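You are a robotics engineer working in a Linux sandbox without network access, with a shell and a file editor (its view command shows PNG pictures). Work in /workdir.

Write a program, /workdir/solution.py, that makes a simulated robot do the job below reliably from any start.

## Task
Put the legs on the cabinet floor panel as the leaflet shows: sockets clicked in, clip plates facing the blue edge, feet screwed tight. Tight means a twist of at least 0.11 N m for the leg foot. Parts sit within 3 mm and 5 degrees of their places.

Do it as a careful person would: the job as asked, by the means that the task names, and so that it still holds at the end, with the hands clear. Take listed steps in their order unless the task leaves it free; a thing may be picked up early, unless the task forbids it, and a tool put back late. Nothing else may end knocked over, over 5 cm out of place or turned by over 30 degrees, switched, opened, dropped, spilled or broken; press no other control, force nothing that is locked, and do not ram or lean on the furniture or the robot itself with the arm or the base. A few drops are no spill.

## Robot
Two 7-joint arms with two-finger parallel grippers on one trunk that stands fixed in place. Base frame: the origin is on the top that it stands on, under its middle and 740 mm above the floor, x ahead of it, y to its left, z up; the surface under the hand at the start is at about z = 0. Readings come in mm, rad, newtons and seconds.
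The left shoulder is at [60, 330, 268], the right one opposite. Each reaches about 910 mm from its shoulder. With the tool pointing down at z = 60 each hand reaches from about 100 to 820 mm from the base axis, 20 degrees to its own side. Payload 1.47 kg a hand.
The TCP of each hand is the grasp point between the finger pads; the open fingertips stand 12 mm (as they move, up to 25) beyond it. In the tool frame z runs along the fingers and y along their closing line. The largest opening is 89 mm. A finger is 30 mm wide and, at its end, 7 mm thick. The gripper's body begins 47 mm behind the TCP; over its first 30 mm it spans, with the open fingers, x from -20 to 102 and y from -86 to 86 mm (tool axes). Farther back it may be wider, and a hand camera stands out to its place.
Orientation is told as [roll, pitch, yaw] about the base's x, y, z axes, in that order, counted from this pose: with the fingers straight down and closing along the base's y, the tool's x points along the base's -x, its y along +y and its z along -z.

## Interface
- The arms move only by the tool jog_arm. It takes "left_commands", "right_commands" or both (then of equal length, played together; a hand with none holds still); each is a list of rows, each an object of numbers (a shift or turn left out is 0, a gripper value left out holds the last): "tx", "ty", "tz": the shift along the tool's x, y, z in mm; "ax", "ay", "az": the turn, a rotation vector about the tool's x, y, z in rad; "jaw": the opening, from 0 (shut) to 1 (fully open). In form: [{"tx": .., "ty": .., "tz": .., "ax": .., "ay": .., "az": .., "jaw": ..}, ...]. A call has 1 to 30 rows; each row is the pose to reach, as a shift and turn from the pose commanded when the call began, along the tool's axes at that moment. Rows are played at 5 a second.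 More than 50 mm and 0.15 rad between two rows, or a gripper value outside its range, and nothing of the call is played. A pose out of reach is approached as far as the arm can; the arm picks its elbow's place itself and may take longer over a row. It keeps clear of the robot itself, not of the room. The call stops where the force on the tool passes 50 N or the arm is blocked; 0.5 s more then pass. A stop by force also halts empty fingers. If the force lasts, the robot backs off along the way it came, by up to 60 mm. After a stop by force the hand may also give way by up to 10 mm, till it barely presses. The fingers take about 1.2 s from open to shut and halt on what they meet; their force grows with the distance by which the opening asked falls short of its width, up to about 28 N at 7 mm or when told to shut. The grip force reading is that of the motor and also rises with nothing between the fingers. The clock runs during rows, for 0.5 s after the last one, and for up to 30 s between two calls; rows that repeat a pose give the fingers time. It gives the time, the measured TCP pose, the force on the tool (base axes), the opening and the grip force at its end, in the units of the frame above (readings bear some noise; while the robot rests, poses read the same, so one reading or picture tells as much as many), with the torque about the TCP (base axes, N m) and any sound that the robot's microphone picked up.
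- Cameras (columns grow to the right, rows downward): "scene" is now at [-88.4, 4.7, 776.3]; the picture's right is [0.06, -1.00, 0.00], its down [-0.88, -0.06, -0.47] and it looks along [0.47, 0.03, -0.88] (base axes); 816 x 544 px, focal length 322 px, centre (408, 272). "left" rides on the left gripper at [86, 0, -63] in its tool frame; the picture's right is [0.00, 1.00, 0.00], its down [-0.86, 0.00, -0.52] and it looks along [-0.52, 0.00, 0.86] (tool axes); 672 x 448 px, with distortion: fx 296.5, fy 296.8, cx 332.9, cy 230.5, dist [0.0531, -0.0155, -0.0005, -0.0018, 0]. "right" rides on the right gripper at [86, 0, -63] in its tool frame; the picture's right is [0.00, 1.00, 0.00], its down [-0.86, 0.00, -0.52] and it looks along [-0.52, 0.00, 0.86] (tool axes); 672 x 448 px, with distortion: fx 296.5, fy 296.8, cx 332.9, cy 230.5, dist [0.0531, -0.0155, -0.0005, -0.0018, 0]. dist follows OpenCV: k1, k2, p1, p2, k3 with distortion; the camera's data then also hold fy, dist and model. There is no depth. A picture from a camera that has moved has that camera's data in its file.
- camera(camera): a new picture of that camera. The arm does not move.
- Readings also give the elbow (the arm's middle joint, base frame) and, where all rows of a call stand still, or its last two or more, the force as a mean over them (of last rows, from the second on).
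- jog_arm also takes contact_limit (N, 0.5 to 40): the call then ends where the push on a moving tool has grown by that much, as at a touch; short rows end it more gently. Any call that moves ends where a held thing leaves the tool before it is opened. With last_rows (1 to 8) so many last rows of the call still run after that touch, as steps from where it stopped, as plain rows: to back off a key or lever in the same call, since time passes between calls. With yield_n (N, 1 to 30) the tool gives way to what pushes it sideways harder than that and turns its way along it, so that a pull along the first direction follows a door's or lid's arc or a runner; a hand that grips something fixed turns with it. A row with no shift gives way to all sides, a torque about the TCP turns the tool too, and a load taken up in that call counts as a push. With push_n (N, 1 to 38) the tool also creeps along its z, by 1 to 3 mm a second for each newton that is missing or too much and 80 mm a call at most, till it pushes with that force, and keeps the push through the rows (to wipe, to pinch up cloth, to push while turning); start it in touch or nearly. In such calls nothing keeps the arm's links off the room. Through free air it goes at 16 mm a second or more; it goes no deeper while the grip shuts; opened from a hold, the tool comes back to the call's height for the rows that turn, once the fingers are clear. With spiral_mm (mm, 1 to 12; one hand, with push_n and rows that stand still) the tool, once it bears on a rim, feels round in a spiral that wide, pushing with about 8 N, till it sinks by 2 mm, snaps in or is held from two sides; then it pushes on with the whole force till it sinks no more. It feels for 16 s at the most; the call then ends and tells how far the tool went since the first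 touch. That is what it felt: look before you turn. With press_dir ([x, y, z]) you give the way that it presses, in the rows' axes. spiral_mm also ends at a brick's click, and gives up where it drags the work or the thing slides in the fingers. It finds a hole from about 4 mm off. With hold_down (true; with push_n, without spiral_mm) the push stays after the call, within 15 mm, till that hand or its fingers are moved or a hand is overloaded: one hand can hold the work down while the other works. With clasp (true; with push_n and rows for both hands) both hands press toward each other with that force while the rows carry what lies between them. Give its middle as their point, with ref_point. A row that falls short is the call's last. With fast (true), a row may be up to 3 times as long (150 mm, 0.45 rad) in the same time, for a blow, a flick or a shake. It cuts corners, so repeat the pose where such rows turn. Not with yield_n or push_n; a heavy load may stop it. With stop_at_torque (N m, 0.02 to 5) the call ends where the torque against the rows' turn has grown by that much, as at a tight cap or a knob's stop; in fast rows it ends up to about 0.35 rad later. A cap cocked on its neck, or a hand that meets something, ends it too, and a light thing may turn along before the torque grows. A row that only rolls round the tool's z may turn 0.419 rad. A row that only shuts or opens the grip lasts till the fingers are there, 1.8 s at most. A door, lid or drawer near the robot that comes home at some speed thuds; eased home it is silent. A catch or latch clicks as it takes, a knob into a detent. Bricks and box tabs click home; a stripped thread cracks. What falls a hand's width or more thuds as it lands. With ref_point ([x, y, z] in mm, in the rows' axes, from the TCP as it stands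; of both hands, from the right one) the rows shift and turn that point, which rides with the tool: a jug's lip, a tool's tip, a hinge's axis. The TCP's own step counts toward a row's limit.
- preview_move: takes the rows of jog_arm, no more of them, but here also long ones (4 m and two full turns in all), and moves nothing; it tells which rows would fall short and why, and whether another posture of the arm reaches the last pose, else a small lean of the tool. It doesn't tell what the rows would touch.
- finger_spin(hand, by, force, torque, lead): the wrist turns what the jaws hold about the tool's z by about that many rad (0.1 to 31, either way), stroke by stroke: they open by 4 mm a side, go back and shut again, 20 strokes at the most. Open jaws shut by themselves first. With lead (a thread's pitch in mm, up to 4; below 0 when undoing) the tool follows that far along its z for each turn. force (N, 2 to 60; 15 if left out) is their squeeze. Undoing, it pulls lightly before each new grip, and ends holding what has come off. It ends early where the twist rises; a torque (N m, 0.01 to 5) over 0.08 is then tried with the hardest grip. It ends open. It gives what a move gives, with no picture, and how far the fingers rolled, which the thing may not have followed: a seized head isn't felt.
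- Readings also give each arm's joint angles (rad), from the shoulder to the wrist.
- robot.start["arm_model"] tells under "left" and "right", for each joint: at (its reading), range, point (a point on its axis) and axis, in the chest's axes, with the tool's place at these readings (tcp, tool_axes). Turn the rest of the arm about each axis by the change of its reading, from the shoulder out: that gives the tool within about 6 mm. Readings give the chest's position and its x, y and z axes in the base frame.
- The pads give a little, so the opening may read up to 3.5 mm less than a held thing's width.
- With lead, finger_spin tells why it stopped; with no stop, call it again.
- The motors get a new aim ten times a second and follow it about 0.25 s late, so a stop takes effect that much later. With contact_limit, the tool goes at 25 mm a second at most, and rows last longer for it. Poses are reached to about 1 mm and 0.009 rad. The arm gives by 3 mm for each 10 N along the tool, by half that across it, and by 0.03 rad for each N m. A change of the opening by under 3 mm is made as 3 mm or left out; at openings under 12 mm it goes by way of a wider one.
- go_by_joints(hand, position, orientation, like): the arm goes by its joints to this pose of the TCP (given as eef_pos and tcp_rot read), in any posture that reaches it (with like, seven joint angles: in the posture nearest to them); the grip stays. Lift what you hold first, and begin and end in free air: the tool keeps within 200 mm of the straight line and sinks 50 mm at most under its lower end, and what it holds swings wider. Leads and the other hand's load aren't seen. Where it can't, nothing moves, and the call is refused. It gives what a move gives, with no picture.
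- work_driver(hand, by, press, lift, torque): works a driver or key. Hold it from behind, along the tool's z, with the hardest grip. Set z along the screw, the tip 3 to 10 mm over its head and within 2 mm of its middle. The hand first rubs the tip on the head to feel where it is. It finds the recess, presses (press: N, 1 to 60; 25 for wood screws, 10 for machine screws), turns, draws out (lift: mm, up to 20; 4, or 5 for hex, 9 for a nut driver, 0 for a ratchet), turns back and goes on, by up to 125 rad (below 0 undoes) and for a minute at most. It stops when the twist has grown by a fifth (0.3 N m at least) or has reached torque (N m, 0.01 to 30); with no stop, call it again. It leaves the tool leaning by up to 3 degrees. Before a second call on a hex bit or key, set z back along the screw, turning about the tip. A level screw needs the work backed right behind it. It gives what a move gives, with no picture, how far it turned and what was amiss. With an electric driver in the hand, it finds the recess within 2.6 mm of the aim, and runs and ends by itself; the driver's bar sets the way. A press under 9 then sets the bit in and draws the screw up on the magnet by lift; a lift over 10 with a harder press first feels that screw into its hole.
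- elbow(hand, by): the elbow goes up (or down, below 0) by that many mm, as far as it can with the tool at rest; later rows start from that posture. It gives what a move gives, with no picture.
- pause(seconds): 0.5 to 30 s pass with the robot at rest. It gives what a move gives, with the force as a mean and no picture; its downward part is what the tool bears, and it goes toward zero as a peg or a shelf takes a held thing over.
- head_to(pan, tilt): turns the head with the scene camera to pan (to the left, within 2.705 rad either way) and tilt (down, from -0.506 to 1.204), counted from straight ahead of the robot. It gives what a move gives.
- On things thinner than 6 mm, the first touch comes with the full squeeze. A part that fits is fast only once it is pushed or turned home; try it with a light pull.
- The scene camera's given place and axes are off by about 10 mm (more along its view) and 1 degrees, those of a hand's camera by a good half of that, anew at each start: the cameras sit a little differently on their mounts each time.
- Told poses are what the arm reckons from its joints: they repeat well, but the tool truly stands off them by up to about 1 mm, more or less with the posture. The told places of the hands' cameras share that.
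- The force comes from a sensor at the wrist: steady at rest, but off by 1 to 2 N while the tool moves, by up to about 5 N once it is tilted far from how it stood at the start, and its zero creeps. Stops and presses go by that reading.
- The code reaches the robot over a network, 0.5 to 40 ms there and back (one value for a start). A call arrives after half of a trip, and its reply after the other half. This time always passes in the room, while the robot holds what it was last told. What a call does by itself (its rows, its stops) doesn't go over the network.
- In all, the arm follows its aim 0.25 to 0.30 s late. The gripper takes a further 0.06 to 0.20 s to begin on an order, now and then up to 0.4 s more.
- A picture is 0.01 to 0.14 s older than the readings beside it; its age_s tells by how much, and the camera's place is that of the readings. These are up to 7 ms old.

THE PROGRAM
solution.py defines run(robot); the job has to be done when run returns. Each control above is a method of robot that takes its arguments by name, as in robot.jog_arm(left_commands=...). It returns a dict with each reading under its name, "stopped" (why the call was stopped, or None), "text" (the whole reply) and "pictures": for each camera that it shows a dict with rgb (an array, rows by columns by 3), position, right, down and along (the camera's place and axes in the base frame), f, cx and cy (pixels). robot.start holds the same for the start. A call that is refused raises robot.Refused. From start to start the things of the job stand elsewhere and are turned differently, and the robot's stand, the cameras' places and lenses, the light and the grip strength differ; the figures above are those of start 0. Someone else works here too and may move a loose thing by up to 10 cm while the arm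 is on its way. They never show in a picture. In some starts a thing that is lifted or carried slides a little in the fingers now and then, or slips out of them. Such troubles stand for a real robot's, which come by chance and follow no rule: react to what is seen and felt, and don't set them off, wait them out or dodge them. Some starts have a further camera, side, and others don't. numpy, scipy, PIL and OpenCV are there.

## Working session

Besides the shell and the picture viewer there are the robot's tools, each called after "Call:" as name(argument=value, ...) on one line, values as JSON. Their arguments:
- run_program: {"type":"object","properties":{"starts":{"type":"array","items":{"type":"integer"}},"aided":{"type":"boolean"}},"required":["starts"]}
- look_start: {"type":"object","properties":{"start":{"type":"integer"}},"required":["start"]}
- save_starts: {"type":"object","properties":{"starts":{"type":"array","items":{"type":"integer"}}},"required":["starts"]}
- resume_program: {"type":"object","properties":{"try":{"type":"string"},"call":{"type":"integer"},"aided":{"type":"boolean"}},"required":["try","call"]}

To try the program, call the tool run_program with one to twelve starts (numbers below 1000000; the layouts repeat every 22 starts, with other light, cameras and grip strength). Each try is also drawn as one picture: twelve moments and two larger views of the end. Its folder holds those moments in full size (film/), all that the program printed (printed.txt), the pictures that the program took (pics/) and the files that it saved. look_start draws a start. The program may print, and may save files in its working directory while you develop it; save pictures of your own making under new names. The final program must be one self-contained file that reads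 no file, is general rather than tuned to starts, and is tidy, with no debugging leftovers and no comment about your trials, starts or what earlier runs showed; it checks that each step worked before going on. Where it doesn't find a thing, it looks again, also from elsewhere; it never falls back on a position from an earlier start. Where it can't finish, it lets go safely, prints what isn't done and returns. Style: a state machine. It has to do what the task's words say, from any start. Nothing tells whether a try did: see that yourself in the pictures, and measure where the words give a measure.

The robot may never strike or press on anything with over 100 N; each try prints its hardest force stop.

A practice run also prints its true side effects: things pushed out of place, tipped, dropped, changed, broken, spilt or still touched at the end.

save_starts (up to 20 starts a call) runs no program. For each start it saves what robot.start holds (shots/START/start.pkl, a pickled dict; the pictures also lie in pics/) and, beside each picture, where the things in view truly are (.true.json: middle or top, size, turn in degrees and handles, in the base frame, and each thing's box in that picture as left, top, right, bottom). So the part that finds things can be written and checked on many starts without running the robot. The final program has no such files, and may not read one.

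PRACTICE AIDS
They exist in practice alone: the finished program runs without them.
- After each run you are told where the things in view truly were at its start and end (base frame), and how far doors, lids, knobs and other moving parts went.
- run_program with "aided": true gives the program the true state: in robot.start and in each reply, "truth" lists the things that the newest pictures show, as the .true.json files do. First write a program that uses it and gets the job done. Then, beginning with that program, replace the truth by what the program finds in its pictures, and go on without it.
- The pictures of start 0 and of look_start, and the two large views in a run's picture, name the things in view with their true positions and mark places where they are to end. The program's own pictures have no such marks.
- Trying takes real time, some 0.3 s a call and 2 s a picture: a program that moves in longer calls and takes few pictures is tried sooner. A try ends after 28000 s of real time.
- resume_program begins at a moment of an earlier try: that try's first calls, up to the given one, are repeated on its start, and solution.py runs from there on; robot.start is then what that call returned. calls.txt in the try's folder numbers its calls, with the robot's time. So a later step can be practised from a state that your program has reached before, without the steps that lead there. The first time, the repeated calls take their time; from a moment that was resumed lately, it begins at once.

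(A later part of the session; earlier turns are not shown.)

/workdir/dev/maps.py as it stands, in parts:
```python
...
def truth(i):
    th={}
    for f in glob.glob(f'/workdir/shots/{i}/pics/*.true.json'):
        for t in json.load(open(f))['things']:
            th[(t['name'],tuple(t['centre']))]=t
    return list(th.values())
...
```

View /workdir/view/a.png

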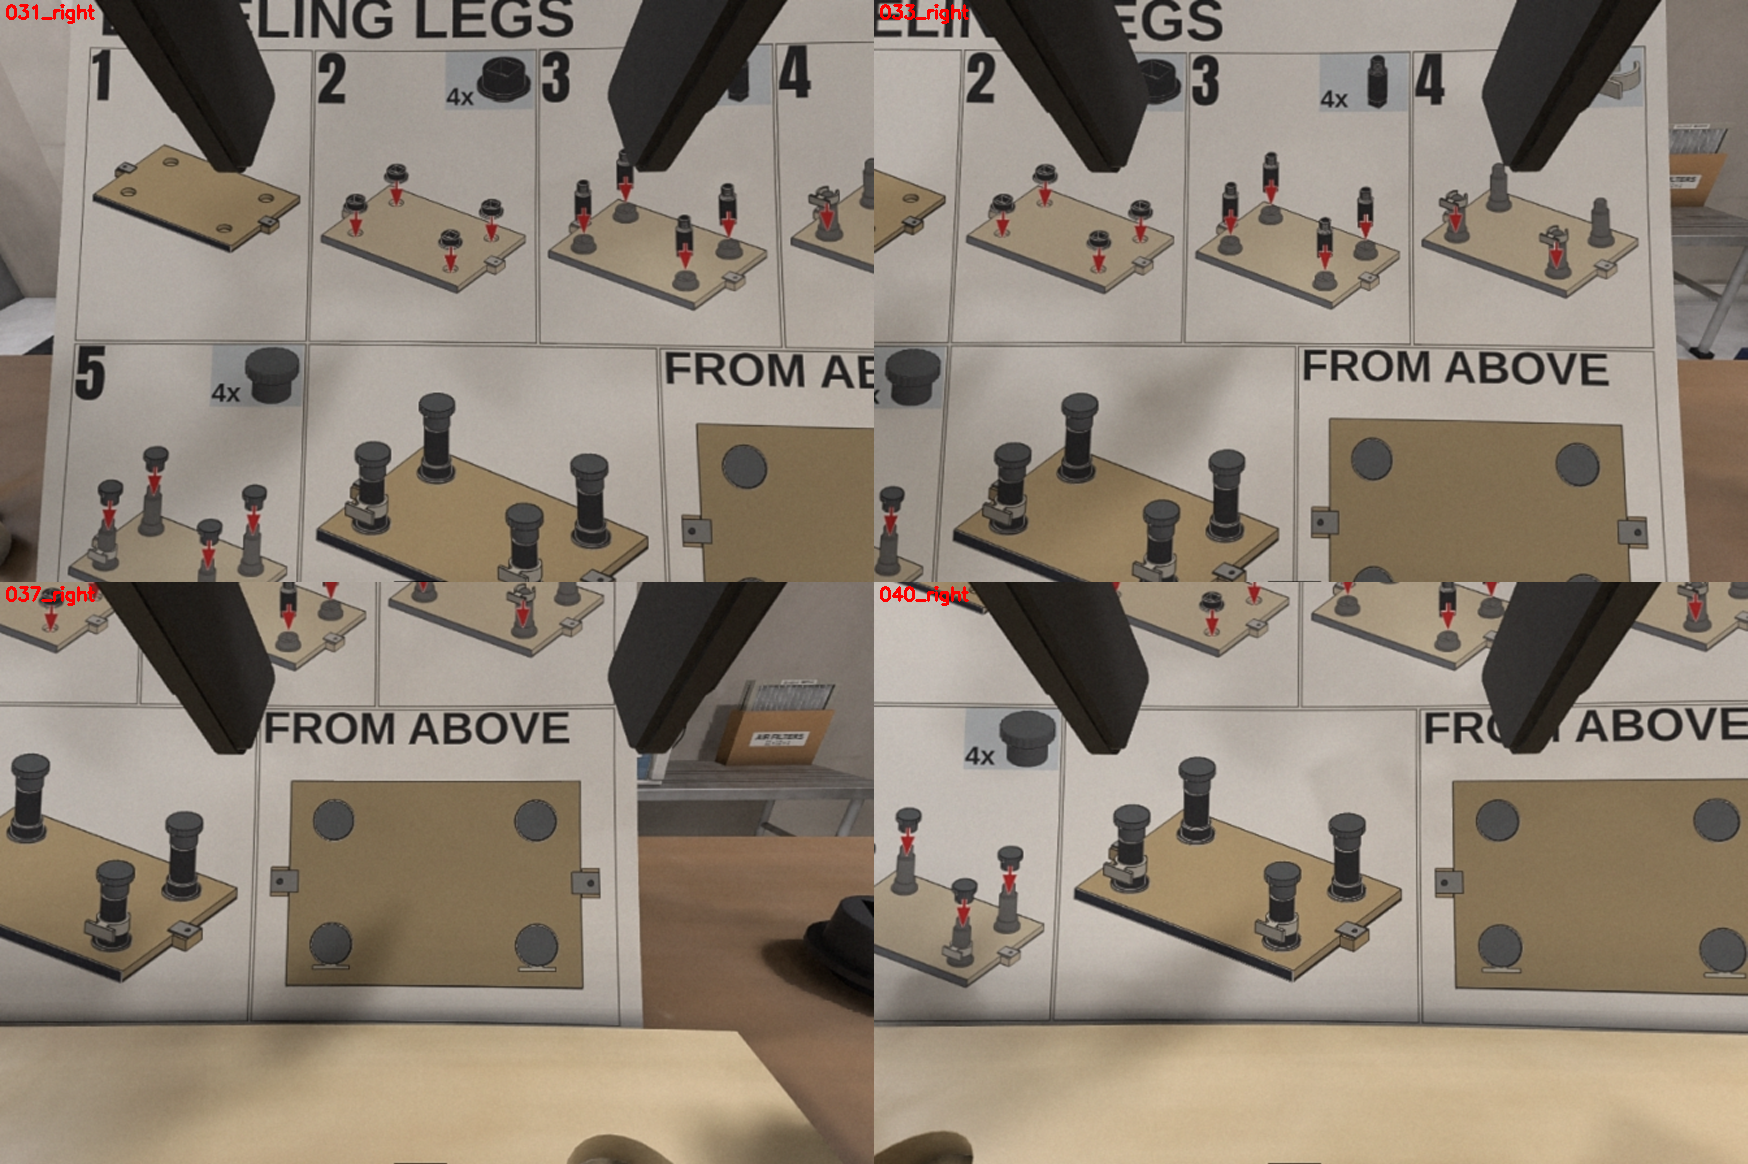

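View /workdir/view/b.png

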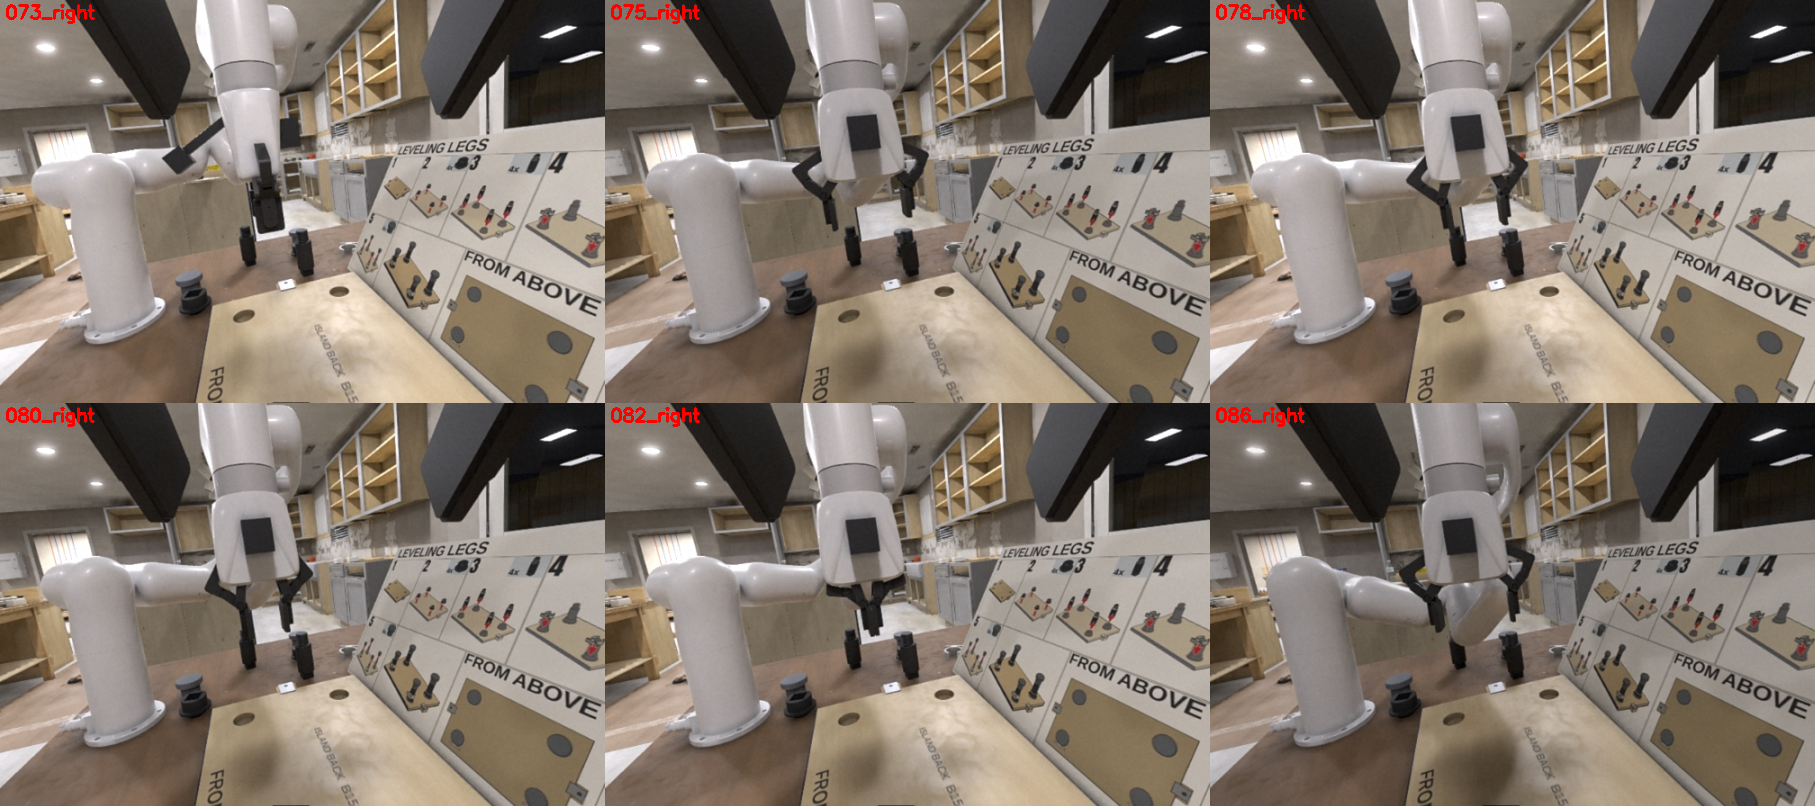

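```bash
cd /workdir; cat > dev/cam.py <<'E'
import numpy as np, cv2, pickle, glob
from scipy.spatial.transform import Rotation as Rot
from scipy.ndimage import map_coordinates
R0=np.diag([-1.,1,-1])
def rpy(r,p,y): return Rot.from_euler('xyz',[r,p,y]).as_matrix()@R0
class Cam:
    def __init__(s,pic,fix=np.zeros(7)):
        s.pic=pic; s.set(fix)
    def set(s,fix):
        p=s.pic
        R=np.array([p['right'],p['down'],p['along']]).T
        U,_,V=np.linalg.svd(R); R=U@V
        s.c=np.array(p['position'])+R@fix[:3]; s.R=R@Rot.from_rotvec(fix[3:6]).as_matrix()
        k=1+(fix[6] if len(fix)>6 else 0)
        s.f=np.array([p['f'],p.get('fy',p['f'])])*k; s.o=np.array([p['cx'],p['cy']]); s.d=np.array(p.get('dist',np.zeros(5)))
        return s
    def warp(s,n):
        k1,k2,p1,p2,k3=s.d; x,y=n[...,0],n[...,1]; r=np.minimum(x*x+y*y,2.6); g=1+r*(k1+r*(k2+r*k3))
        return np.stack([x*g+2*p1*x*y+p2*(r+2*x*x),y*g+p1*(r+2*y*y)+2*p2*x*y],-1)
    def proj(s,P):
        q=(np.asarray(P,float)-s.c)@s.R
        return s.warp(q[...,:2]/np.maximum(q[...,2:],1))*s.f+s.o
    def ray(s,uv):
        m=(np.asarray(uv,float)-s.o)/s.f; n=m.copy()
        for _ in range(8): n=n+m-s.warp(n)
        return np.concatenate([n,np.ones_like(n[...,:1])],-1)@s.R.T
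    def onz(s,uv,z):
        d=s.ray(uv); return s.c+d*((z-s.c[2])/d[...,2:])
    def top(s,x0,x1,y0,y1,z,res=1.):
        xs=np.arange(x1,x0,-res); ys=np.arange(y1,y0,-res)
        X,Y=np.meshgrid(xs,ys,indexing='ij'); uv=s.proj(np.stack([X,Y,X*0+z],-1)).astype(np.float32)
        return cv2.remap(s.pic['rgb'],uv[...,0],uv[...,1],cv2.INTER_CUBIC)
def load(pat): return [pickle.load(open(f,'rb')) for f in sorted(glob.glob(pat))]
E
cat > dev/t1.py <<'E'
from cam import *
V=load('../runs/005_start0/v*panel.pkl')
ims=[Cam(v['pic']).top(200,540,-150,350,18,1.) for v in V]
ims=ims[:6]+ims[11:17]
cv2.imwrite('../view/a.png',np.vstack([np.hstack(ims[i:i+3]) for i in range(0,12,3)])[:,:,::-1])
for v in V[:11]:
    h=v['hand'];R=rpy(*v[h+'_tcp_rot']); c=Cam(v['pic']); print(np.round(R.T@(c.c-v[h+'_eef_pos']),2), np.round(Rot.from_matrix(R.T@c.R).as_rotvec(),4), v['pic']['age_s'])
E
cd dev; python3 t1.py; python3 - <<'E'
import json,glob
s=set()
for f in glob.glob('/workdir/shots/*/pics/*.true.json'):
    for t in json.load(open(f))['things']: s.add((t['name'],tuple(t['size']),tuple(t['foot_top_z']),t['tilt']))
for x in sorted(s): print(x)
E
```

```text
('cabinet leg', (38.0, 38.0, 104.0), (-1.0, 107.0), 5)
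('cabinet leg', (38.0, 38.0, 104.0), (0.0, 105.0), 0)
('leaflet', (420.0, 193.0, 265.0), (0.0, 265.0), 0)
('leg foot', (54.0, 54.0, 38.0), (0.0, 38.0), 0)
('leg socket', (58.0, 58.0, 35.0), (0.0, 35.0), 0)
('toe kick clip', (50.0, 55.0, 20.0), (0.0, 20.0), 0)Traceback (most recent call last):
  File "/workdir/dev/t1.py", line 7, in <module>
    h=v['hand'];R=rpy(*v[h+'_tcp_rot']); c=Cam(v['pic']); print(np.round(R.T@(c.c-v[h+'_eef_pos']),2), np.round(Rot.from_matrix(R.T@c.R).as_rotvec(),4), v['pic']['age_s'])
                       ~^^^^^^^^^^^^^^
KeyError: 'right_tcp_rot'
```

View /workdir/view/a.png

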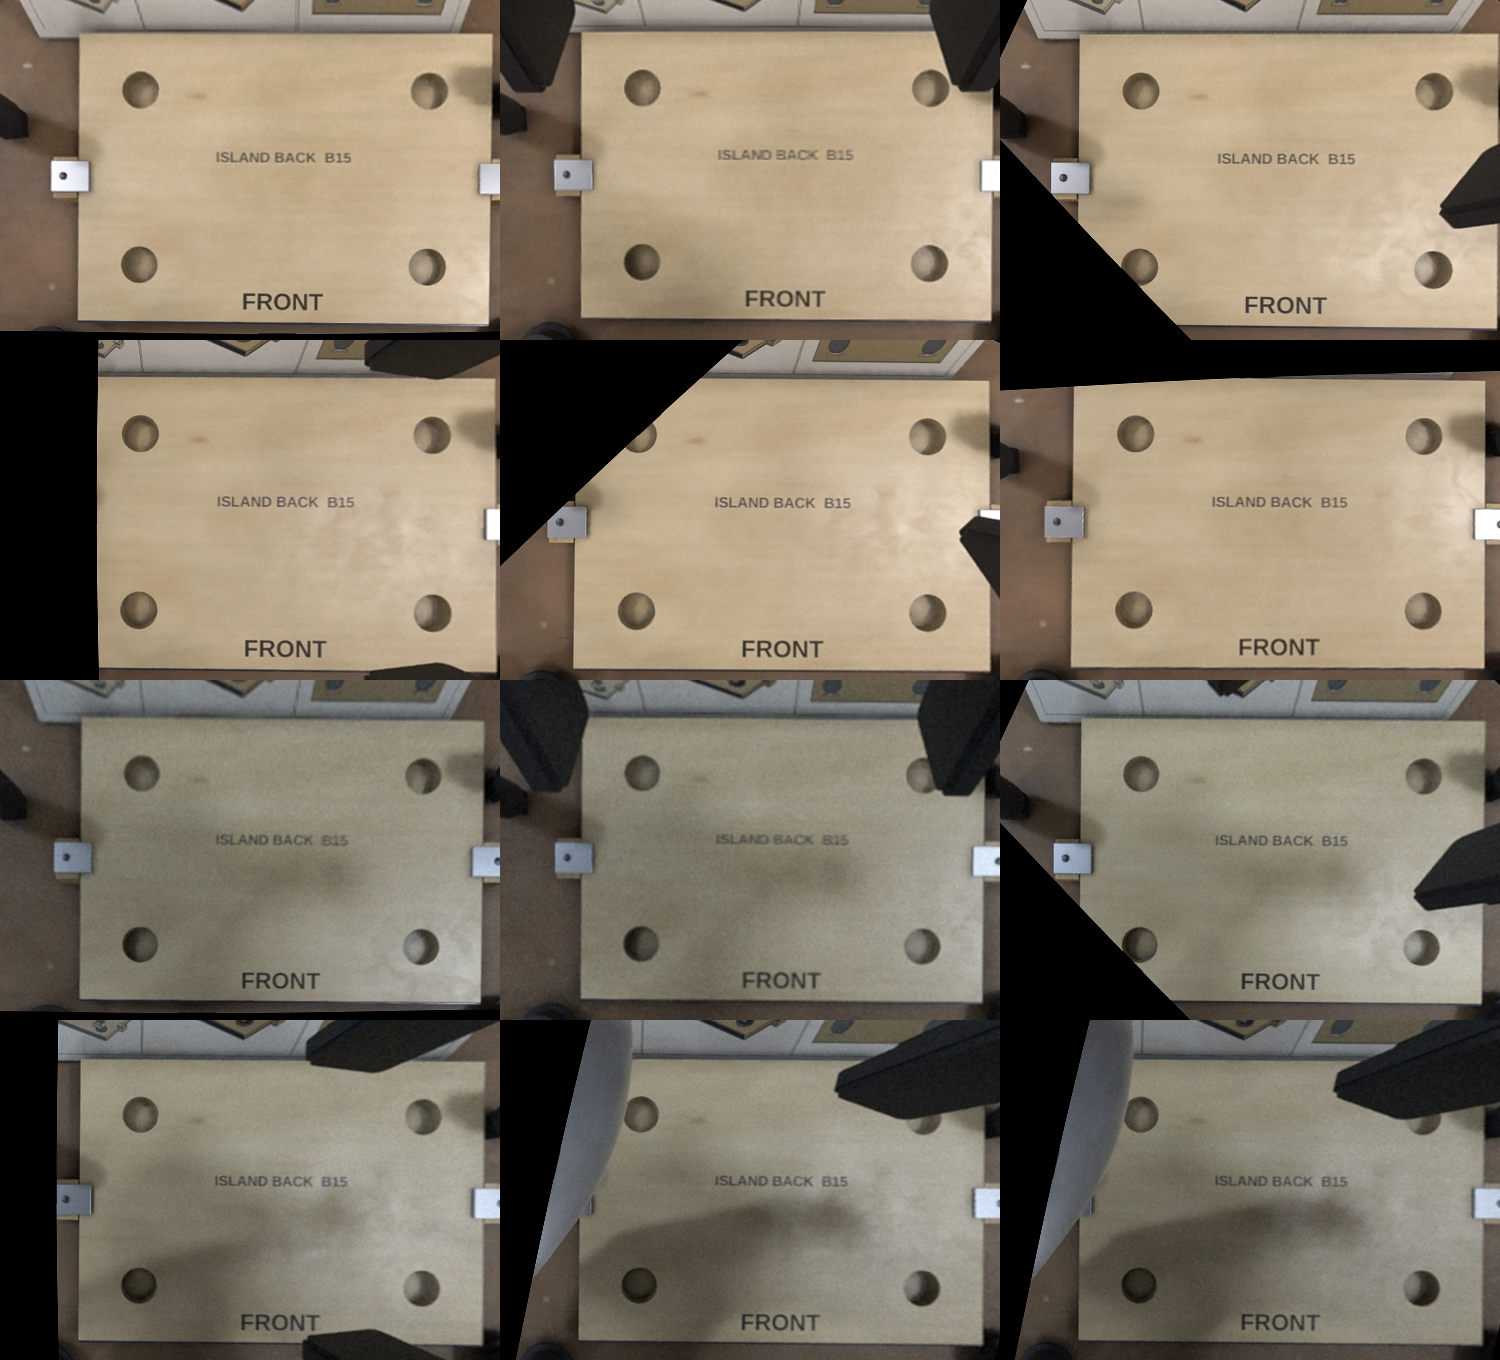

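```bash
cd /workdir/dev; python3 - <<'E'
import json,glob,pickle
from cam import *
for f in sorted(glob.glob('/workdir/shots/*/pics/*scene.true.json')):
    for t in json.load(open(f))['things']:
        if t['tilt']: print(f,t)
V=load('../runs/005_start0/v*panel.pkl'); print(V[0].keys(), V[0]['text'])
for i in range(8):
    s=pickle.load(open(f'../shots/{i}/start.pkl','rb'))
    for h in ('left','right'):
        R=rpy(*s[h+'_tcp_rot']); c=Cam(s['pictures'][h]); print(i,h,np.round(R.T@(c.c-s[h+'_eef_pos']),2), np.round(Rot.from_matrix(R.T@c.R).as_rotvec(),4),c.f,c.o,c.d)
E
cat > t2.py <<'E'
from cam import *
from scipy.optimize import least_squares
V=load('../runs/005_start0/v*panel.pkl')
V=[v for v in V]
def edges(c,G,P,Pn,rng,sign=1):
    a=c.proj(P); n=c.proj(P+Pn*.5)-a; 
    t=c.proj(P+np.cross([0,0,1],Pn)*.5)-a; t/=np.linalg.norm(t,axis=1,keepdims=True)
    nn=np.stack([-t[:,1],t[:,0]],1); nn*=np.sign((nn*n).sum(1))[:,None]
    s=np.arange(-rng,rng+.01,.25)
    pts=a[:,None]+nn[:,None]*s[None,:,None]
    g=0
    for k in (-1,0,1):
        q=pts+t[:,None]*k
        g=g+map_coordinates(G,[q[...,1]+nn[:,None,1]*.75,q[...,0]+nn[:,None,0]*.75],order=1)-map_coordinates(G,[q[...,1]-nn[:,None,1]*.75,q[...,0]-nn[:,None,0]*.75],order=1)
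    g=g*sign/3; i=g.argmax(1); ok=(i>0)&(i<len(s)-1)&(g.max(1)>.04)&(a[:,0]>8)&(a[:,0]<664)&(a[:,1]>8)&(a[:,1]<440)
    w=np.clip(g-g.max(1,keepdims=True)*.7,0,None)*(np.abs(s[None]-s[i][:,None])<2)
    so=(w*s).sum(1)/np.maximum(w.sum(1),1e-9)
    return ok,a+nn*so[:,None],nn
th=np.linspace(0,2*np.pi,40,endpoint=False); U=np.stack([np.cos(th),np.sin(th),th*0],1)
def model(p):
    x,y,a,z,r,xf,xb,yl,yr=p[:9]; H=p[9:17].reshape(4,2)
    P=[];N=[]
    for h in H: P.append(np.r_[h,0]+U*r);N.append(U)
    u=np.linspace(-185,185,30); v=np.r_[np.linspace(-125,-35,10),np.linspace(35,125,10)]
    P+=[np.stack([u*0+xf,u,u*0],1),np.stack([u*0+xb,u,u*0],1),np.stack([v,v*0+yl,v*0],1),np.stack([v,v*0+yr,v*0],1)]
    N+=[np.tile([1,0,0],(30,1)),np.tile([-1,0,0],(30,1)),np.tile([0,-1,0],(20,1)),np.tile([0,1,0],(20,1))]
    R=Rot.from_rotvec([0,0,a]).as_matrix()
    return np.vstack(P)@R.T+[x,y,z],np.vstack(N)@R.T
p=np.r_[361,68,-.005,18,17.5,-140,140,200,-200,-85,140,-85,-140,85,140,85,-140,np.zeros(14)]
Gs=[np.log(cv2.GaussianBlur(v['pic']['rgb'].astype(np.float32).mean(2),(0,0),.7)+20) for v in V]
C=[Cam(v['pic']) for v in V]
fx=lambda p,v:p[17:24] if v['hand']=='right' else p[24:31]
for rng in (10,8,5,3,2,2):
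    P,N=model(p); obs=[]
    for v,c,G in zip(V,C,Gs):
        c.set(fx(p,v)); obs.append(edges(c,G,P,N,rng))
    def res(p,split=False):
        P,N=model(p); r=[((c.set(fx(p,v)).proj(P[ok])-e[ok])*n[ok]).sum(1) for v,c,(ok,e,n) in zip(V,C,obs)]
        if split: return r
        H=p[9:17].reshape(4,2)
        return np.r_[np.concatenate(r),H.mean(0)*10,(H[0,0]-H[1,0])*10]
    p=least_squares(res,p,loss='cauchy',f_scale=.5 if rng<4 else 1.5,x_scale='jac',max_nfev=15).x
    print(rng,np.median(np.abs(res(p))))
np.set_printoptions(suppress=True,linewidth=200)
print(np.round(p[:9],3),np.round(p[9:17],2));print(np.round(p[17:24],4));print(np.round(p[24:],4))
print([round(float(np.median(np.abs(r))),2) for r in res(p,True)])
np.save('cal0.npy',p)
E
python3 t2.py
```

```text
/workdir/shots/25/pics/000_scene.true.json {'name': 'cabinet leg', 'centre': [318.0, -149.0, 53.0], 'size': [38.0, 38.0, 104.0], 'yaw': 166.0, 'tilt': 5, 'foot_top_z': [-1.0, 107.0], 'box': [461, 260, 483, 289]}
/workdir/shots/3/pics/000_scene.true.json {'name': 'cabinet leg', 'centre': [318.0, -149.0, 53.0], 'size': [38.0, 38.0, 104.0], 'yaw': 166.0, 'tilt': 5, 'foot_top_z': [-1.0, 107.0], 'box': [478, 266, 506, 303]}
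/workdir/shots/31/pics/000_scene.true.json {'name': 'cabinet leg', 'centre': [351.0, -199.0, 53.0], 'size': [38.0, 38.0, 104.0], 'yaw': 75.0, 'tilt': 5, 'foot_top_z': [-1.0, 107.0], 'box': [463, 204, 484, 234]}
/workdir/shots/9/pics/000_scene.true.json {'name': 'cabinet leg', 'centre': [351.0, -199.0, 53.0], 'size': [38.0, 38.0, 104.0], 'yaw': 75.0, 'tilt': 5, 'foot_top_z': [-1.0, 107.0], 'box': [479, 206, 502, 237]}
dict_keys(['stopped', 'text', 'taken', 'pic', 'hand', 'tag']) taken
0 left [ 86.   -0.2 -63.2] [-0.4258 -0.4269  1.5291] [296.5 296.8] [332.9 230.5] [ 0.0531 -0.0155 -0.0005 -0.0018  0.    ]
0 right [ 86.4  -0.3 -63.1] [-0.4253 -0.4267  1.5293] [296.5 296.8] [332.9 230.5] [ 0.0531 -0.0155 -0.0005 -0.0018  0.    ]
1 left [ 86.3  -0.1 -63. ] [-0.4255 -0.4253  1.5274] [296.5 296.8] [332.9 230.5] [ 0.0531 -0.0155 -0.0005 -0.0018  0.    ]
1 right [ 86.2   0.4 -63.1] [-0.4263 -0.4257  1.5275] [296.5 296.8] [332.9 230.5] [ 0.0531 -0.0155 -0.0005 -0.0018  0.    ]
2 left [ 8.58e+01  3.00e-02 -6.29e+01] [-0.4258 -0.4267  1.5264] [296.5 296.8] [332.9 230.5] [ 0.0531 -0.0155 -0.0005 -0.0018  0.    ]
2 right [ 86.53  -0.5  -62.93] [-0.4261 -0.4271  1.5272] [296.5 296.8] [332.9 230.5] [ 0.0531 -0.0155 -0.0005 -0.0018  0.    ]
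3 left [ 86.2   0.  -62.8] [-0.4262 -0.4252  1.53  ] [296.5 296.8] [332.9 230.5] [ 0.0531 -0.0155 -0.0005 -0.0018  0.    ]
3 right [ 8.57e+01 -7.00e-02 -6.31e+01] [-0.4269 -0.4249  1.5288] [296.5 296.8] [332.9 230.5] [ 0.0531 -0.0155 -0.0005 -0.0018  0.    ]
4 left [ 86.2  -0.2 -63. ] [-0.4261 -0.4259  1.5302] [296.5 296.8] [332.9 230.5] [ 0.0531 -0.0155 -0.0005 -0.0018  0.    ]
4 right [ 86.5   -0.23 -63.3 ] [-0.4255 -0.4256  1.5301] [296.5 296.8] [332.9 230.5] [ 0.0531 -0.0155 -0.0005 -0.0018  0.    ]
5 left [ 86.5   0.1 -63. ] [-0.4242 -0.4273  1.5278] [296.5 296.8] [332.9 230.5] [ 0.0531 -0.0155 -0.0005 -0.0018  0.    ]
5 right [ 86.5   0.2 -63.3] [-0.4258 -0.4271  1.5278] [296.5 296.8] [332.9 230.5] [ 0.0531 -0.0155 -0.0005 -0.0018  0.    ]
6 left [ 85.9   -0.17 -62.7 ] [-0.4268 -0.4265  1.5287] [296.5 296.8] [332.9 230.5] [ 0.0531 -0.0155 -0.0005 -0.0018  0.    ]
6 right [ 85.9  -0.5 -63.3] [-0.4257 -0.4276  1.5293] [296.5 296.8] [332.9 230.5] [ 0.0531 -0.0155 -0.0005 -0.0018  0.    ]
7 left [ 86.    0.  -62.7] [-0.4252 -0.4248  1.5293] [296.5 296.8] [332.9 230.5] [ 0.0531 -0.0155 -0.0005 -0.0018  0.    ]
7 right [ 85.9   -0.43 -63.  ] [-0.4256 -0.4246  1.529 ] [296.5 296.8] [332.9 230.5] [ 0.0531 -0.0155 -0.0005 -0.0018  0.    ]
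10 0.2751453361150482
8 0.22375633744844464
5 0.22398454874187929
3 0.2123579188737435
2 0.21185131822332065
2 0.2119771432000415
[ 359.945   69.726   -0.      19.137   17.645 -140.046  140.237  200.155 -200.414] [ -84.97  139.95  -84.96 -139.87   84.99  140.     84.94 -140.08]
[-1.1444 -2.0166  8.4277  0.0054  0.0122 -0.0032  0.0017]
[-0.7479  0.7358  0.4624  0.0023  0.0043 -0.0075  0.0004]
[0.36, 0.16, 0.09, 0.12, 0.19, 0.28, 0.17, 0.18, 0.38, 0.3, 0.21, 0.25, 0.24, 0.13, 0.29, 0.31, 0.3, 0.18, 0.2, 0.18, 0.34, 0.65]
```

```bash
cd /workdir/dev; python3 - <<'E'
from maps import *
import itertools
for i in range(22):
    th=truth(i)
    if i+22<40:
        th+= [a for a in truth(i+22) if not any(np.allclose(a['centre'],b['centre'],atol=2) for b in th)]
    lf=[t for t in th if t['name']=='leaflet'][0]; th=[t for t in th if t['name']!='leaflet']
    out=[]
    for t in th:
        c=np.array(t['centre'][:2]); d=min(np.hypot(*(c-[60,330])),np.hypot(*(c-[60,-330]))); m=np.hypot(*c)
        if d<215 or m<150 or d>600: out.append(f"{t['name'].split()[-1]}{c.astype(int).tolist()} b{d:.0f}"+(f" m{m:.0f}" if m<150 else ''))
    dm=min(np.hypot(*(np.array(a['centre'][:2])-b['centre'][:2])) for a,b in itertools.combinations(th,2))
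    print(i,len(th),'mind %.0f'%dm,'; '.join(out))
s=pickle.load(open('../shots/0/start.pkl','rb'))
from scipy.spatial.transform import Rotation as Rot
np.set_printoptions(suppress=True,linewidth=200,precision=3)
for i in (0,5):
  s=pickle.load(open(f'../shots/{i}/start.pkl','rb'))
  for h in('left','right'):
    m=s['arm_model'][h]; pt=np.array(m['point']); ax=np.array(m['axis']); tcp=np.array(m['tcp']); T=np.array(m['tool_axes'])
    for j in range(7):
        R=Rot.from_rotvec(-ax[j]/np.linalg.norm(ax[j])*m['at'][j]).as_matrix()
        pt[j+1:]=(pt[j+1:]-pt[j])@R.T+pt[j]; ax[j+1:]=ax[j+1:]@R.T; tcp=R@(tcp-pt[j])+pt[j]; T=T@R.T
    print(h); print(np.hstack([pt,ax]),tcp,T)
E
```

```text
0 14 mind 92 leg[64, -204] b126; foot[162, 393] b120; socket[198, -167] b214; foot[236, -417] b196; socket[185, 304] b128
1 14 mind 99 leg[664, 284] b606; clip[208, -335] b148; leg[194, -201] b186; foot[113, -462] b142; socket[173, 161] b203
2 14 mind 83 clip[81, 164] b167; clip[130, -52] b287 m140; foot[245, -376] b191; foot[210, 313] b151; foot[198, -257] b156
3 14 mind 72 socket[258, -321] b198; foot[194, 339] b134; foot[169, -391] b125
4 13 mind 92 socket[119, -8] b327 m119; foot[169, -212] b161
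5 13 mind 75 leg[195, 339] b135; clip[167, -157] b203; socket[90, 68] b264 m113
6 13 mind 76 clip[142, 255] b111; clip[250, -363] b193; socket[97, 106] b227 m144; foot[248, -287] b193
7 14 mind 94 clip[79, -231] b101; socket[190, 275] b141; foot[98, 34] b298 m104; foot[204, -248] b166
8 13 mind 87 clip[214, -371] b159; foot[212, -284] b159; foot[221, 315] b162
9 13 mind 93 leg[198, 393] b152; clip[33, 100] b232 m105; clip[243, -236] b206; leg[251, 252] b206; foot[11, -175] b163; foot[67, 197] b133
10 13 mind 87 clip[200, -284] b147; foot[636, 502] b601
11 14 mind 72 clip[165, 398] b125; clip[55, -132] b198 m143; leg[53, -204] b126; foot[53, 228] b102; socket[231, -320] b171; foot[72, 432] b103
12 14 mind 97 clip[265, -389] b213; leg[86, -197] b136; socket[111, 492] b170; foot[139, 181] b169; foot[182, -211] b170; foot[182, 364] b127
13 14 mind 70 leg[154, 169] b186; clip[72, 194] b137; leg[739, -106] b715; leg[696, -298] b637; socket[129, 24] b314 m131; foot[-40, -94] b256 m102; socket[47, 81] b249 m94; foot[95, -194] b140
14 14 mind 122 leg[39, 488] b159; clip[71, 216] b115; leg[69, -180] b150; clip[124, -71] b267 m143; socket[241, 437] b210; foot[186, -325] b126
15 14 mind 89 clip[161, 235] b139; leg[147, -227] b135; socket[113, 61] b274 m128; foot[217, -329] b157
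16 12 mind 124 clip[107, 199] b139; leg[209, -406] b167; foot[121, 76] b261 m143; foot[99, -205] b131; leg[202, 339] b142
17 14 mind 84 clip[197, -207] b184; socket[169, 207] b164; foot[239, 394] b190; foot[183, -382] b134
18 13 mind 96 clip[229, 412] b188; leg[166, -310] b108; leg[29, -112] b220 m116; socket[44, 224] b107; socket[-15, 447] b139; socket[130, -177] b168; foot[-23, -228] b132
19 14 mind 92 clip[64, 223] b107; clip[181, -301] b124; foot[663, -222] b613; socket[84, -201] b131
20 14 mind 86 clip[90, 125] b207; socket[204, 354] b146; socket[208, -426] b176
21 14 mind 81 clip[165, -264] b124; foot[67, 232] b98
left
[[ 60.    330.      0.      0.      0.     -1.   ]
 [ 60.    330.      0.     -0.      1.      0.   ]
 [ 59.984 330.021 293.008   0.     -0.     -1.   ]
 [112.475 330.015 293.065  -0.      1.      0.   ]
 [ 34.961 330.026 635.594  -0.      0.     -1.   ]
 [ 34.961 330.026 635.594   0.      1.      0.   ]
 [-41.071 330.002 732.582  -0.      0.     -1.   ]] [-41.131 330.009 882.382] [[-1.  0.  0.]
 [-0. -1. -0.]
 [ 0. -0.  1.]]
right
[[  60.    -330.       0.       0.       0.       1.   ]
 [  60.    -330.       0.       0.       1.       0.   ]
 [  60.063 -329.989  293.052    0.      -0.       1.   ]
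 [ 112.567 -330.033  293.071   -0.       1.      -0.   ]
 [  35.096 -329.972  635.546    0.       0.       1.   ]
 [  35.096 -329.972  635.546    0.       1.      -0.   ]
 [ -40.895 -330.034  732.632    0.       0.       1.   ]] [ -40.918 -330.019  882.432] [[-1.  0.  0.]
 [-0. -1.  0.]
 [ 0.  0.  1.]]
left
[[ 60.    330.      0.      0.      0.     -1.   ]
 [ 60.    330.      0.      0.      1.      0.   ]
 [ 60.025 329.976 292.974   0.      0.     -1.   ]
 [112.468 329.966 293.      0.      1.      0.   ]
 [ 34.928 329.983 635.514   0.      0.     -1.   ]
 [ 34.928 329.983 635.514  -0.      1.      0.   ]
 [-41.078 329.943 732.434   0.      0.     -1.   ]] [-41.021 329.855 882.234] [[-1.  0. -0.]
 [-0. -1. -0.]
 [-0. -0.  1.]]
right
[[  60.    -330.       0.       0.       0.       1.   ]
 [  60.    -330.       0.      -0.       1.       0.   ]
 [  59.947 -330.043  293.007   -0.       0.       1.   ]
 [ 112.401 -329.983  293.014   -0.       1.       0.   ]
 [  34.827 -329.996  635.526   -0.       0.       1.   ]
 [  34.827 -329.996  635.526   -0.       1.      -0.   ]
 [ -41.18  -329.905  732.55    -0.      -0.       1.   ]] [ -41.18  -329.927  882.35 ] [[-1. -0. -0.]
 [ 0. -1. -0.]
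 [-0. -0.  1.]]
```

```bash
cd /workdir/dev; cat > kin.py <<'E'
SH={'left':np.array([60.,330,268]),'right':np.array([60.,-330,268])}
SG={'left':np.array([-1.,1,-1,1,-1,1,-1]),'right':np.ones(7)}
LO=np.array([-3.054,-2.024,-3.054,-.052,-3.054,-1.658,-3.054]); HI=np.array([3.054,2.059,3.054,3.159,3.054,3.106,3.054])
UA=np.array([52.5,0,293]); FA=np.array([-77.5,0,342.5]); WR=np.array([-76,0,246.8]); T0=np.diag([-1.,-1,1])
def Rz(a): c,s=np.cos(a),np.sin(a); return np.array([[c,-s,0],[s,c,0],[0,0,1.]])
def Ry(a): c,s=np.cos(a),np.sin(a); return np.array([[c,0,s],[0,1.,0],[-s,0,c]])
def wrap(a): return (a+np.pi)%(2*np.pi)-np.pi
def fk(h,q):
    q=np.array(q)*SG[h]; R3=Rz(q[0])@Ry(q[1])@Rz(q[2]); R4=R3@Ry(q[3]); R6=R4@Rz(q[4])@Ry(q[5])
    E=SH[h]+R3@UA; W=E+R4@FA
    return W+R6@WR,R6@Rz(q[6])@T0,E,W
def ik(h,p,R,deltas=(0,)):
    out=[]; d=(R@T0).T@(np.array(p)-SH[h]); base=np.pi-np.arctan2(d[1],d[0])
    for dl in deltas:
        q7=wrap(base+dl); R6=R@T0@Rz(-q7); v=R6.T@(np.array(p)-SH[h])-WR
        c=(v@v-UA@UA-FA@FA)/2/np.linalg.norm(UA)/np.linalg.norm(FA)
        if abs(c)>1: continue
        q4=np.arctan2(UA[0],UA[2])-np.arctan2(FA[0],FA[2])+np.arccos(c); w=Ry(-q4)@UA+FA
        k=w[2]/np.hypot(v[0],v[2])
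        if abs(k)>1: continue
        for sg in(1,-1):
            q6=wrap(-np.arctan2(v[0],v[2])+sg*np.arccos(k)); u=Ry(q6)@v
            q5=wrap(np.arctan2(0,w[0])-np.arctan2(u[1],u[0])); R3=R6@Ry(-q6)@Rz(-q5)@Ry(-q4)
            for s2 in(1,-1):
                q2=s2*np.arccos(np.clip(R3[2,2],-1,1)); q1=np.arctan2(s2*R3[1,2],s2*R3[0,2]); q3=np.arctan2(s2*R3[2,1],-s2*R3[2,0])
                q=np.array([q1,q2,q3,q4,q5,q6,q7])
                if (q>LO).all() and (q<HI).all(): out.append(q*SG[h])
    return out
def best(h,p,R):
    c=ik(h,p,R,np.radians(np.arange(-180,180,5)))
    return min(c,key=lambda q:q[2]**2+q[4]**2) if c else None
E
cat base.py kin.py > t3.py; cat >> t3.py <<'E'
np.set_printoptions(suppress=True,linewidth=200,precision=3)
s=pickle.load(open('../shots/0/start.pkl','rb'))
for h in ('left','right'):
    p,R,E,W=fk(h,s[h+'_joint angles']); print(p,s[h+'_eef_pos'],E,s[h+'_elbow'],R.ravel())
    q=best(h,p,R); print(q,fk(h,q)[0])
for r in (100,130,160,190,220):
  for z in (25,135):
    c=ik('right',[60+r,-330,z],rpy(0,0,2.0),np.radians(np.arange(-180,180,20)))
    c=[q for q in c if abs(q[2])<1.6 and fk('right',q)[2][2]>300]
    print(r,z); 
    for q in c: print('   ',q,fk('right',q)[2])
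E
python3 t3.py
```

```text
[415.245 204.102 286.568] [415.5, 203.9, 286.5] [ 25.328 375.561 560.108] [25.9, 374.9, 559.8] [-1.    -0.    -0.001 -0.     1.     0.     0.001  0.    -1.   ]
[ 0.341 -0.343 -0.     2.216 -0.     1.269 -2.801] [415.245 204.102 286.568]
[ 364.56  -142.578  335.61 ] [364.6, -142.9, 335.8] [  35.838 -413.304  552.749] [36.0, -412.9, 553.0] [-1.    -0.    -0.001 -0.     1.     0.001  0.001  0.001 -1.   ]
[ 0.554 -0.41  -0.003  2.133  0.     1.419 -2.59 ] [ 364.56  -142.578  335.61 ]
100 25
    [ 0.445 -0.255 -0.302  3.025  2.931 -0.368 -1.651] [  43.722 -355.079  564.161]
    [ 0.817 -0.316 -0.536  3.052  2.717 -0.396 -1.302] [  46.527 -383.555  560.499]
    [ 1.117 -0.421 -0.709  3.095  2.495 -0.458 -0.953] [  54.112 -420.004  551.672]
    [ 1.38  -0.599 -0.878  3.153  2.251 -0.592 -0.604] [  73.651 -472.633  528.911]
    [-1.38  -0.599  0.878  3.153 -2.251 -0.592  2.887] [  73.651 -187.367  528.911]
    [-1.117 -0.421  0.709  3.095 -2.495 -0.458 -3.047] [  54.112 -239.996  551.672]
    [-0.817 -0.316  0.536  3.052 -2.717 -0.396 -2.698] [  46.527 -276.445  560.499]
    [-0.445 -0.255  0.302  3.025 -2.931 -0.368 -2.349] [  43.722 -304.921  564.161]
100 135
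    [ 0.41  -0.709 -0.218  2.911  2.966 -0.935 -1.651] [ -74.782 -401.025  523.724]
    [ 0.796 -0.805 -0.407  2.933  2.796 -0.999 -1.302] [ -49.518 -471.494  505.888]
    [ 1.149 -0.964 -0.554  2.968  2.639 -1.115 -0.953] [  -3.016 -537.729  471.674]
    [ 1.478 -1.191 -0.657  3.013  2.511 -1.293 -0.604] [  68.041 -588.515  415.344]
    [ 1.795 -1.475 -0.708  3.066  2.437 -1.533 -0.255] [ 157.203 -603.106  335.602]
    [-1.795 -1.475  0.708  3.066 -2.437 -1.533  2.538] [157.203 -56.894 335.602]
    [-1.478 -1.191  0.657  3.013 -2.511 -1.293  2.887] [ 68.041 -71.485 415.344]
    [-1.149 -0.964  0.554  2.968 -2.639 -1.115 -3.047] [  -3.016 -122.271  471.674]
    [-0.796 -0.805  0.407  2.933 -2.796 -0.999 -2.698] [ -49.518 -188.506  505.888]
    [-0.41  -0.709  0.218  2.911 -2.966 -0.935 -2.349] [ -74.782 -258.975  523.724]
130 25
    [ 0.658 -0.164 -0.534  2.926  2.907 -0.367 -1.651] [  73.665 -353.2    564.446]
    [ 1.055 -0.245 -0.812  2.955  2.669 -0.397 -1.302] [  75.38  -380.116  561.014]
    [ 1.305 -0.37  -0.958  3.002  2.419 -0.464 -0.953] [  81.023 -416.297  552.106]
    [ 1.513 -0.584 -1.096  3.065  2.142 -0.622 -0.604] [  98.424 -473.953  525.694]
    [ 1.744 -1.247 -1.411  3.143  1.73  -1.247 -0.255] [ 158.514 -592.072  369.086]
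    [-1.744 -1.247  1.411  3.143 -1.73  -1.247  2.538] [158.514 -67.928 369.086]
    [-1.513 -0.584  1.096  3.065 -2.142 -0.622  2.887] [  98.424 -186.047  525.694]
    [-1.305 -0.37   0.958  3.002 -2.419 -0.464 -3.047] [  81.023 -243.703  552.106]
    [-1.055 -0.245  0.812  2.955 -2.669 -0.397 -2.698] [  75.38  -279.884  561.014]
    [-0.658 -0.164  0.534  2.926 -2.907 -0.367 -2.349] [  73.665 -306.8    564.446]
130 135
    [ 0.466 -0.574 -0.293  2.825  2.937 -0.881 -1.651] [ -37.551 -396.039  541.364]
    [ 0.877 -0.691 -0.528  2.851  2.736 -0.951 -1.302] [ -16.706 -463.532  522.736]
    [ 1.228 -0.885 -0.695  2.891  2.547 -1.085 -0.953] [  23.946 -530.767  484.79 ]
    [ 1.543 -1.167 -0.805  2.944  2.385 -1.307 -0.604] [  90.826 -586.012  416.703]
    [ 1.848 -1.534 -0.856  3.005  2.284 -1.624 -0.255] [ 178.025 -599.523  313.087]
    [-1.848 -1.534  0.856  3.005 -2.284 -1.624  2.538] [178.025 -60.477 313.087]
    [-1.543 -1.167  0.805  2.944 -2.385 -1.307  2.887] [ 90.826 -73.988 416.703]
    [-1.228 -0.885  0.695  2.891 -2.547 -1.085 -3.047] [  23.946 -129.233  484.79 ]
    [-0.877 -0.691  0.528  2.851 -2.736 -0.951 -2.698] [ -16.706 -196.468  522.736]
    [-0.466 -0.574  0.293  2.825 -2.937 -0.881 -2.349] [ -37.551 -263.961  541.364]
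160 25
    [ 1.171 -0.107 -1.06   2.825  2.889 -0.38  -1.651] [  99.97  -353.04   562.069]
    [ 1.409 -0.212 -1.193  2.856  2.631 -0.412 -1.302] [ 101.258 -380.162  558.494]
    [ 1.533 -0.358 -1.227  2.907  2.36  -0.488 -0.953] [ 106.181 -417.947  548.603]
    [ 1.654 -0.618 -1.291  2.974  2.056 -0.681 -0.604] [ 123.377 -483.157  515.248]
    [-1.654 -0.618  1.291  2.974 -2.056 -0.681  2.887] [ 123.377 -176.843  515.248]
    [-1.533 -0.358  1.227  2.907 -2.36  -0.488 -3.047] [ 106.181 -242.053  548.603]
    [-1.409 -0.212  1.193  2.856 -2.631 -0.412 -2.698] [ 101.258 -279.838  558.494]
    [-1.171 -0.107  1.06   2.825 -2.889 -0.38  -2.349] [  99.97  -306.96   562.069]
160 135
    [ 0.553 -0.458 -0.394  2.735  2.913 -0.846 -1.651] [  -2.619 -392.339  552.25 ]
    [ 0.989 -0.6   -0.668  2.764  2.687 -0.922 -1.302] [  15.024 -457.604  533.141]
    [ 1.326 -0.828 -0.835  2.809  2.47  -1.073 -0.953] [  51.31  -525.787  492.047]
    [ 1.622 -1.166 -0.935  2.868  2.278 -1.337 -0.604] [ 115.305 -584.545  412.061]
    [-0.747 -1.585  0.748  3.07   0.75   1.637  0.443] [-131.068 -104.362  302.434]
    [-0.359 -1.353  0.412  3.116  0.41   1.376  0.793] [-190.661 -213.378  378.333]
    [-0.    -1.288  0.     3.134  0.     1.296  1.142] [-206.674 -330.     400.251]
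    [ 0.359 -1.353 -0.412  3.116 -0.41   1.376  1.491] [-190.661 -446.622  378.333]
    [ 0.747 -1.585 -0.748  3.07  -0.75   1.637  1.84 ] [-131.068 -555.638  302.434]
    [-1.622 -1.166  0.935  2.868 -2.278 -1.337  2.887] [115.305 -75.455 412.061]
    [-1.326 -0.828  0.835  2.809 -2.47  -1.073 -3.047] [  51.31  -134.213  492.047]
    [-0.989 -0.6    0.668  2.764 -2.687 -0.922 -2.698] [  15.024 -202.396  533.141]
    [-0.553 -0.458  0.394  2.735 -2.913 -0.846 -2.349] [  -2.619 -267.661  552.25 ]
190 25
    [-1.195  0.108  1.297  2.723  2.873 -0.402 -1.651] [ 123.821 -354.008  557.751]
    [-1.359  0.221  1.557  2.757  2.598 -0.439 -1.302] [ 125.007 -382.572  553.684]
    [ 1.783 -0.221 -1.585  2.757  2.598 -0.439 -1.302] [ 125.007 -382.572  553.684]
    [ 1.748 -0.382 -1.469  2.81   2.309 -0.526 -0.953] [ 129.846 -423.498  541.834]
    [ 1.774 -0.698 -1.444  2.88   1.979 -0.768 -0.604] [ 147.986 -498.994  496.703]
    [-0.704 -0.849  1.195  3.137  1.191  0.851  0.443] [ -66.214 -158.631  476.106]
    [ 0.704 -0.849 -1.195  3.137 -1.191  0.851  1.84 ] [ -66.214 -501.369  476.106]
    [-1.774 -0.698  1.444  2.88  -1.979 -0.768  2.887] [ 147.986 -161.006  496.703]
    [-1.748 -0.382  1.469  2.81  -2.309 -0.526 -3.047] [ 129.846 -236.502  541.834]
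    [ 1.359  0.221 -1.557  2.757 -2.598 -0.439 -2.698] [ 125.007 -277.428  553.684]
    [-1.783 -0.221  1.585  2.757 -2.598 -0.439 -2.698] [ 125.007 -277.428  553.684]
    [ 1.195  0.108 -1.297  2.723 -2.873 -0.402 -2.349] [ 123.821 -305.992  557.751]
190 135
    [ 0.69  -0.36  -0.54   2.641  2.893 -0.828 -1.651] [  30.058 -389.758  558.065]
    [ 1.136 -0.532 -0.833  2.672  2.646 -0.909 -1.302] [  45.425 -453.544  538.425]
    [ 1.441 -0.796 -0.974  2.722  2.405 -1.076 -0.953] [  78.592 -522.748  494.071]
    [ 1.708 -1.192 -1.045  2.785  2.185 -1.386 -0.604] [ 140.928 -583.788  400.844]
    [-0.801 -1.389  0.811  3.001  0.797  1.487  0.443] [-108.786 -101.338  356.489]
    [-0.391 -1.125  0.444  3.049  0.427  1.209  0.793] [-156.861 -216.088  437.117]
    [-0.    -1.053  0.     3.067  0.     1.128  1.142] [-168.664 -330.     458.573]
    [ 0.391 -1.125 -0.444  3.049 -0.427  1.209  1.491] [-156.861 -443.912  437.117]
    [ 0.801 -1.389 -0.811  3.001 -0.797  1.487  1.84 ] [-108.786 -558.662  356.489]
    [-1.708 -1.192  1.045  2.785 -2.185 -1.386  2.887] [140.928 -76.212 400.844]
    [-1.441 -0.796  0.974  2.722 -2.405 -1.076 -3.047] [  78.592 -137.252  494.071]
    [-1.136 -0.532  0.833  2.672 -2.646 -0.909 -2.698] [  45.425 -206.456  538.425]
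    [-0.69  -0.36   0.54   2.641 -2.893 -0.828 -2.349] [  30.058 -270.242  558.065]
220 25
    [-0.741  0.158  0.838  2.619  2.858 -0.431 -1.651] [ 145.938 -355.739  551.826]
    [-1.079  0.262  1.266  2.655  2.569 -0.473 -1.302] [ 147.184 -386.629  546.922]
    [-1.226  0.434  1.49   2.711  2.263 -0.576 -0.953] [ 152.274 -431.924  532.012]
    [-1.279  0.826  1.595  2.784  1.903 -0.891 -0.604] [ 172.054 -520.314  467.574]
    [ 1.863 -0.826 -1.547  2.784  1.903 -0.891 -0.604] [ 172.054 -520.314  467.574]
    [-0.846 -0.653  1.207  3.04   1.091  0.695  0.443] [ -11.422 -175.232  512.031]
    [-0.403 -0.403  0.609  3.101  0.56   0.437  0.793] [   2.487 -272.787  554.399]
    [-0.    -0.367  0.     3.125  0.     0.384  1.142] [   3.825 -330.     560.318]
    [ 0.403 -0.403 -0.609  3.101 -0.56   0.437  1.491] [   2.487 -387.213  554.399]
    [ 0.846 -0.653 -1.207  3.04  -1.091  0.695  1.84 ] [ -11.422 -484.768  512.031]
    [ 1.279  0.826 -1.595  2.784 -1.903 -0.891  2.887] [ 172.054 -139.686  467.574]
    [-1.863 -0.826  1.547  2.784 -1.903 -0.891  2.887] [ 172.054 -139.686  467.574]
    [ 1.226  0.434 -1.49   2.711 -2.263 -0.576 -3.047] [ 152.274 -228.076  532.012]
    [ 1.079  0.262 -1.266  2.655 -2.569 -0.473 -2.698] [ 147.184 -273.371  546.922]
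    [ 0.741  0.158 -0.838  2.619 -2.858 -0.431 -2.349] [ 145.938 -304.261  551.826]
220 135
    [ 0.909 -0.283 -0.763  2.544  2.875 -0.823 -1.651] [  60.716 -388.1    559.94 ]
    [ 1.314 -0.489 -1.02   2.577  2.609 -0.909 -1.302] [  74.492 -451.086  539.539]
    [ 1.563 -0.788 -1.108  2.63   2.346 -1.092 -0.953] [ 105.552 -521.433  491.347]
    [ 1.798 -1.247 -1.133  2.698  2.098 -1.456 -0.604] [ 167.38  -582.999  382.307]
    [-0.868 -1.224  0.873  2.924  0.827  1.369  0.443] [ -79.981 -102.403  399.187]
    [-0.437 -0.934  0.483  2.973  0.436  1.085  0.793] [-118.016 -219.931  479.661]
    [-0.    -0.855  0.     2.991  0.     1.006  1.142] [-126.737 -330.     499.807]
    [ 0.437 -0.934 -0.483  2.973 -0.436  1.085  1.491] [-118.016 -440.069  479.661]
    [ 0.868 -1.224 -0.873  2.924 -0.827  1.369  1.84 ] [ -79.981 -557.597  399.187]
    [-1.798 -1.247  1.133  2.698 -2.098 -1.456  2.887] [167.38  -77.001 382.307]
    [-1.563 -0.788  1.108  2.63  -2.346 -1.092 -3.047] [ 105.552 -138.567  491.347]
    [-1.314 -0.489  1.02   2.577 -2.609 -0.909 -2.698] [  74.492 -208.914  539.539]
    [-0.909 -0.283  0.763  2.544 -2.875 -0.823 -2.349] [  60.716 -271.9    559.94 ]
```

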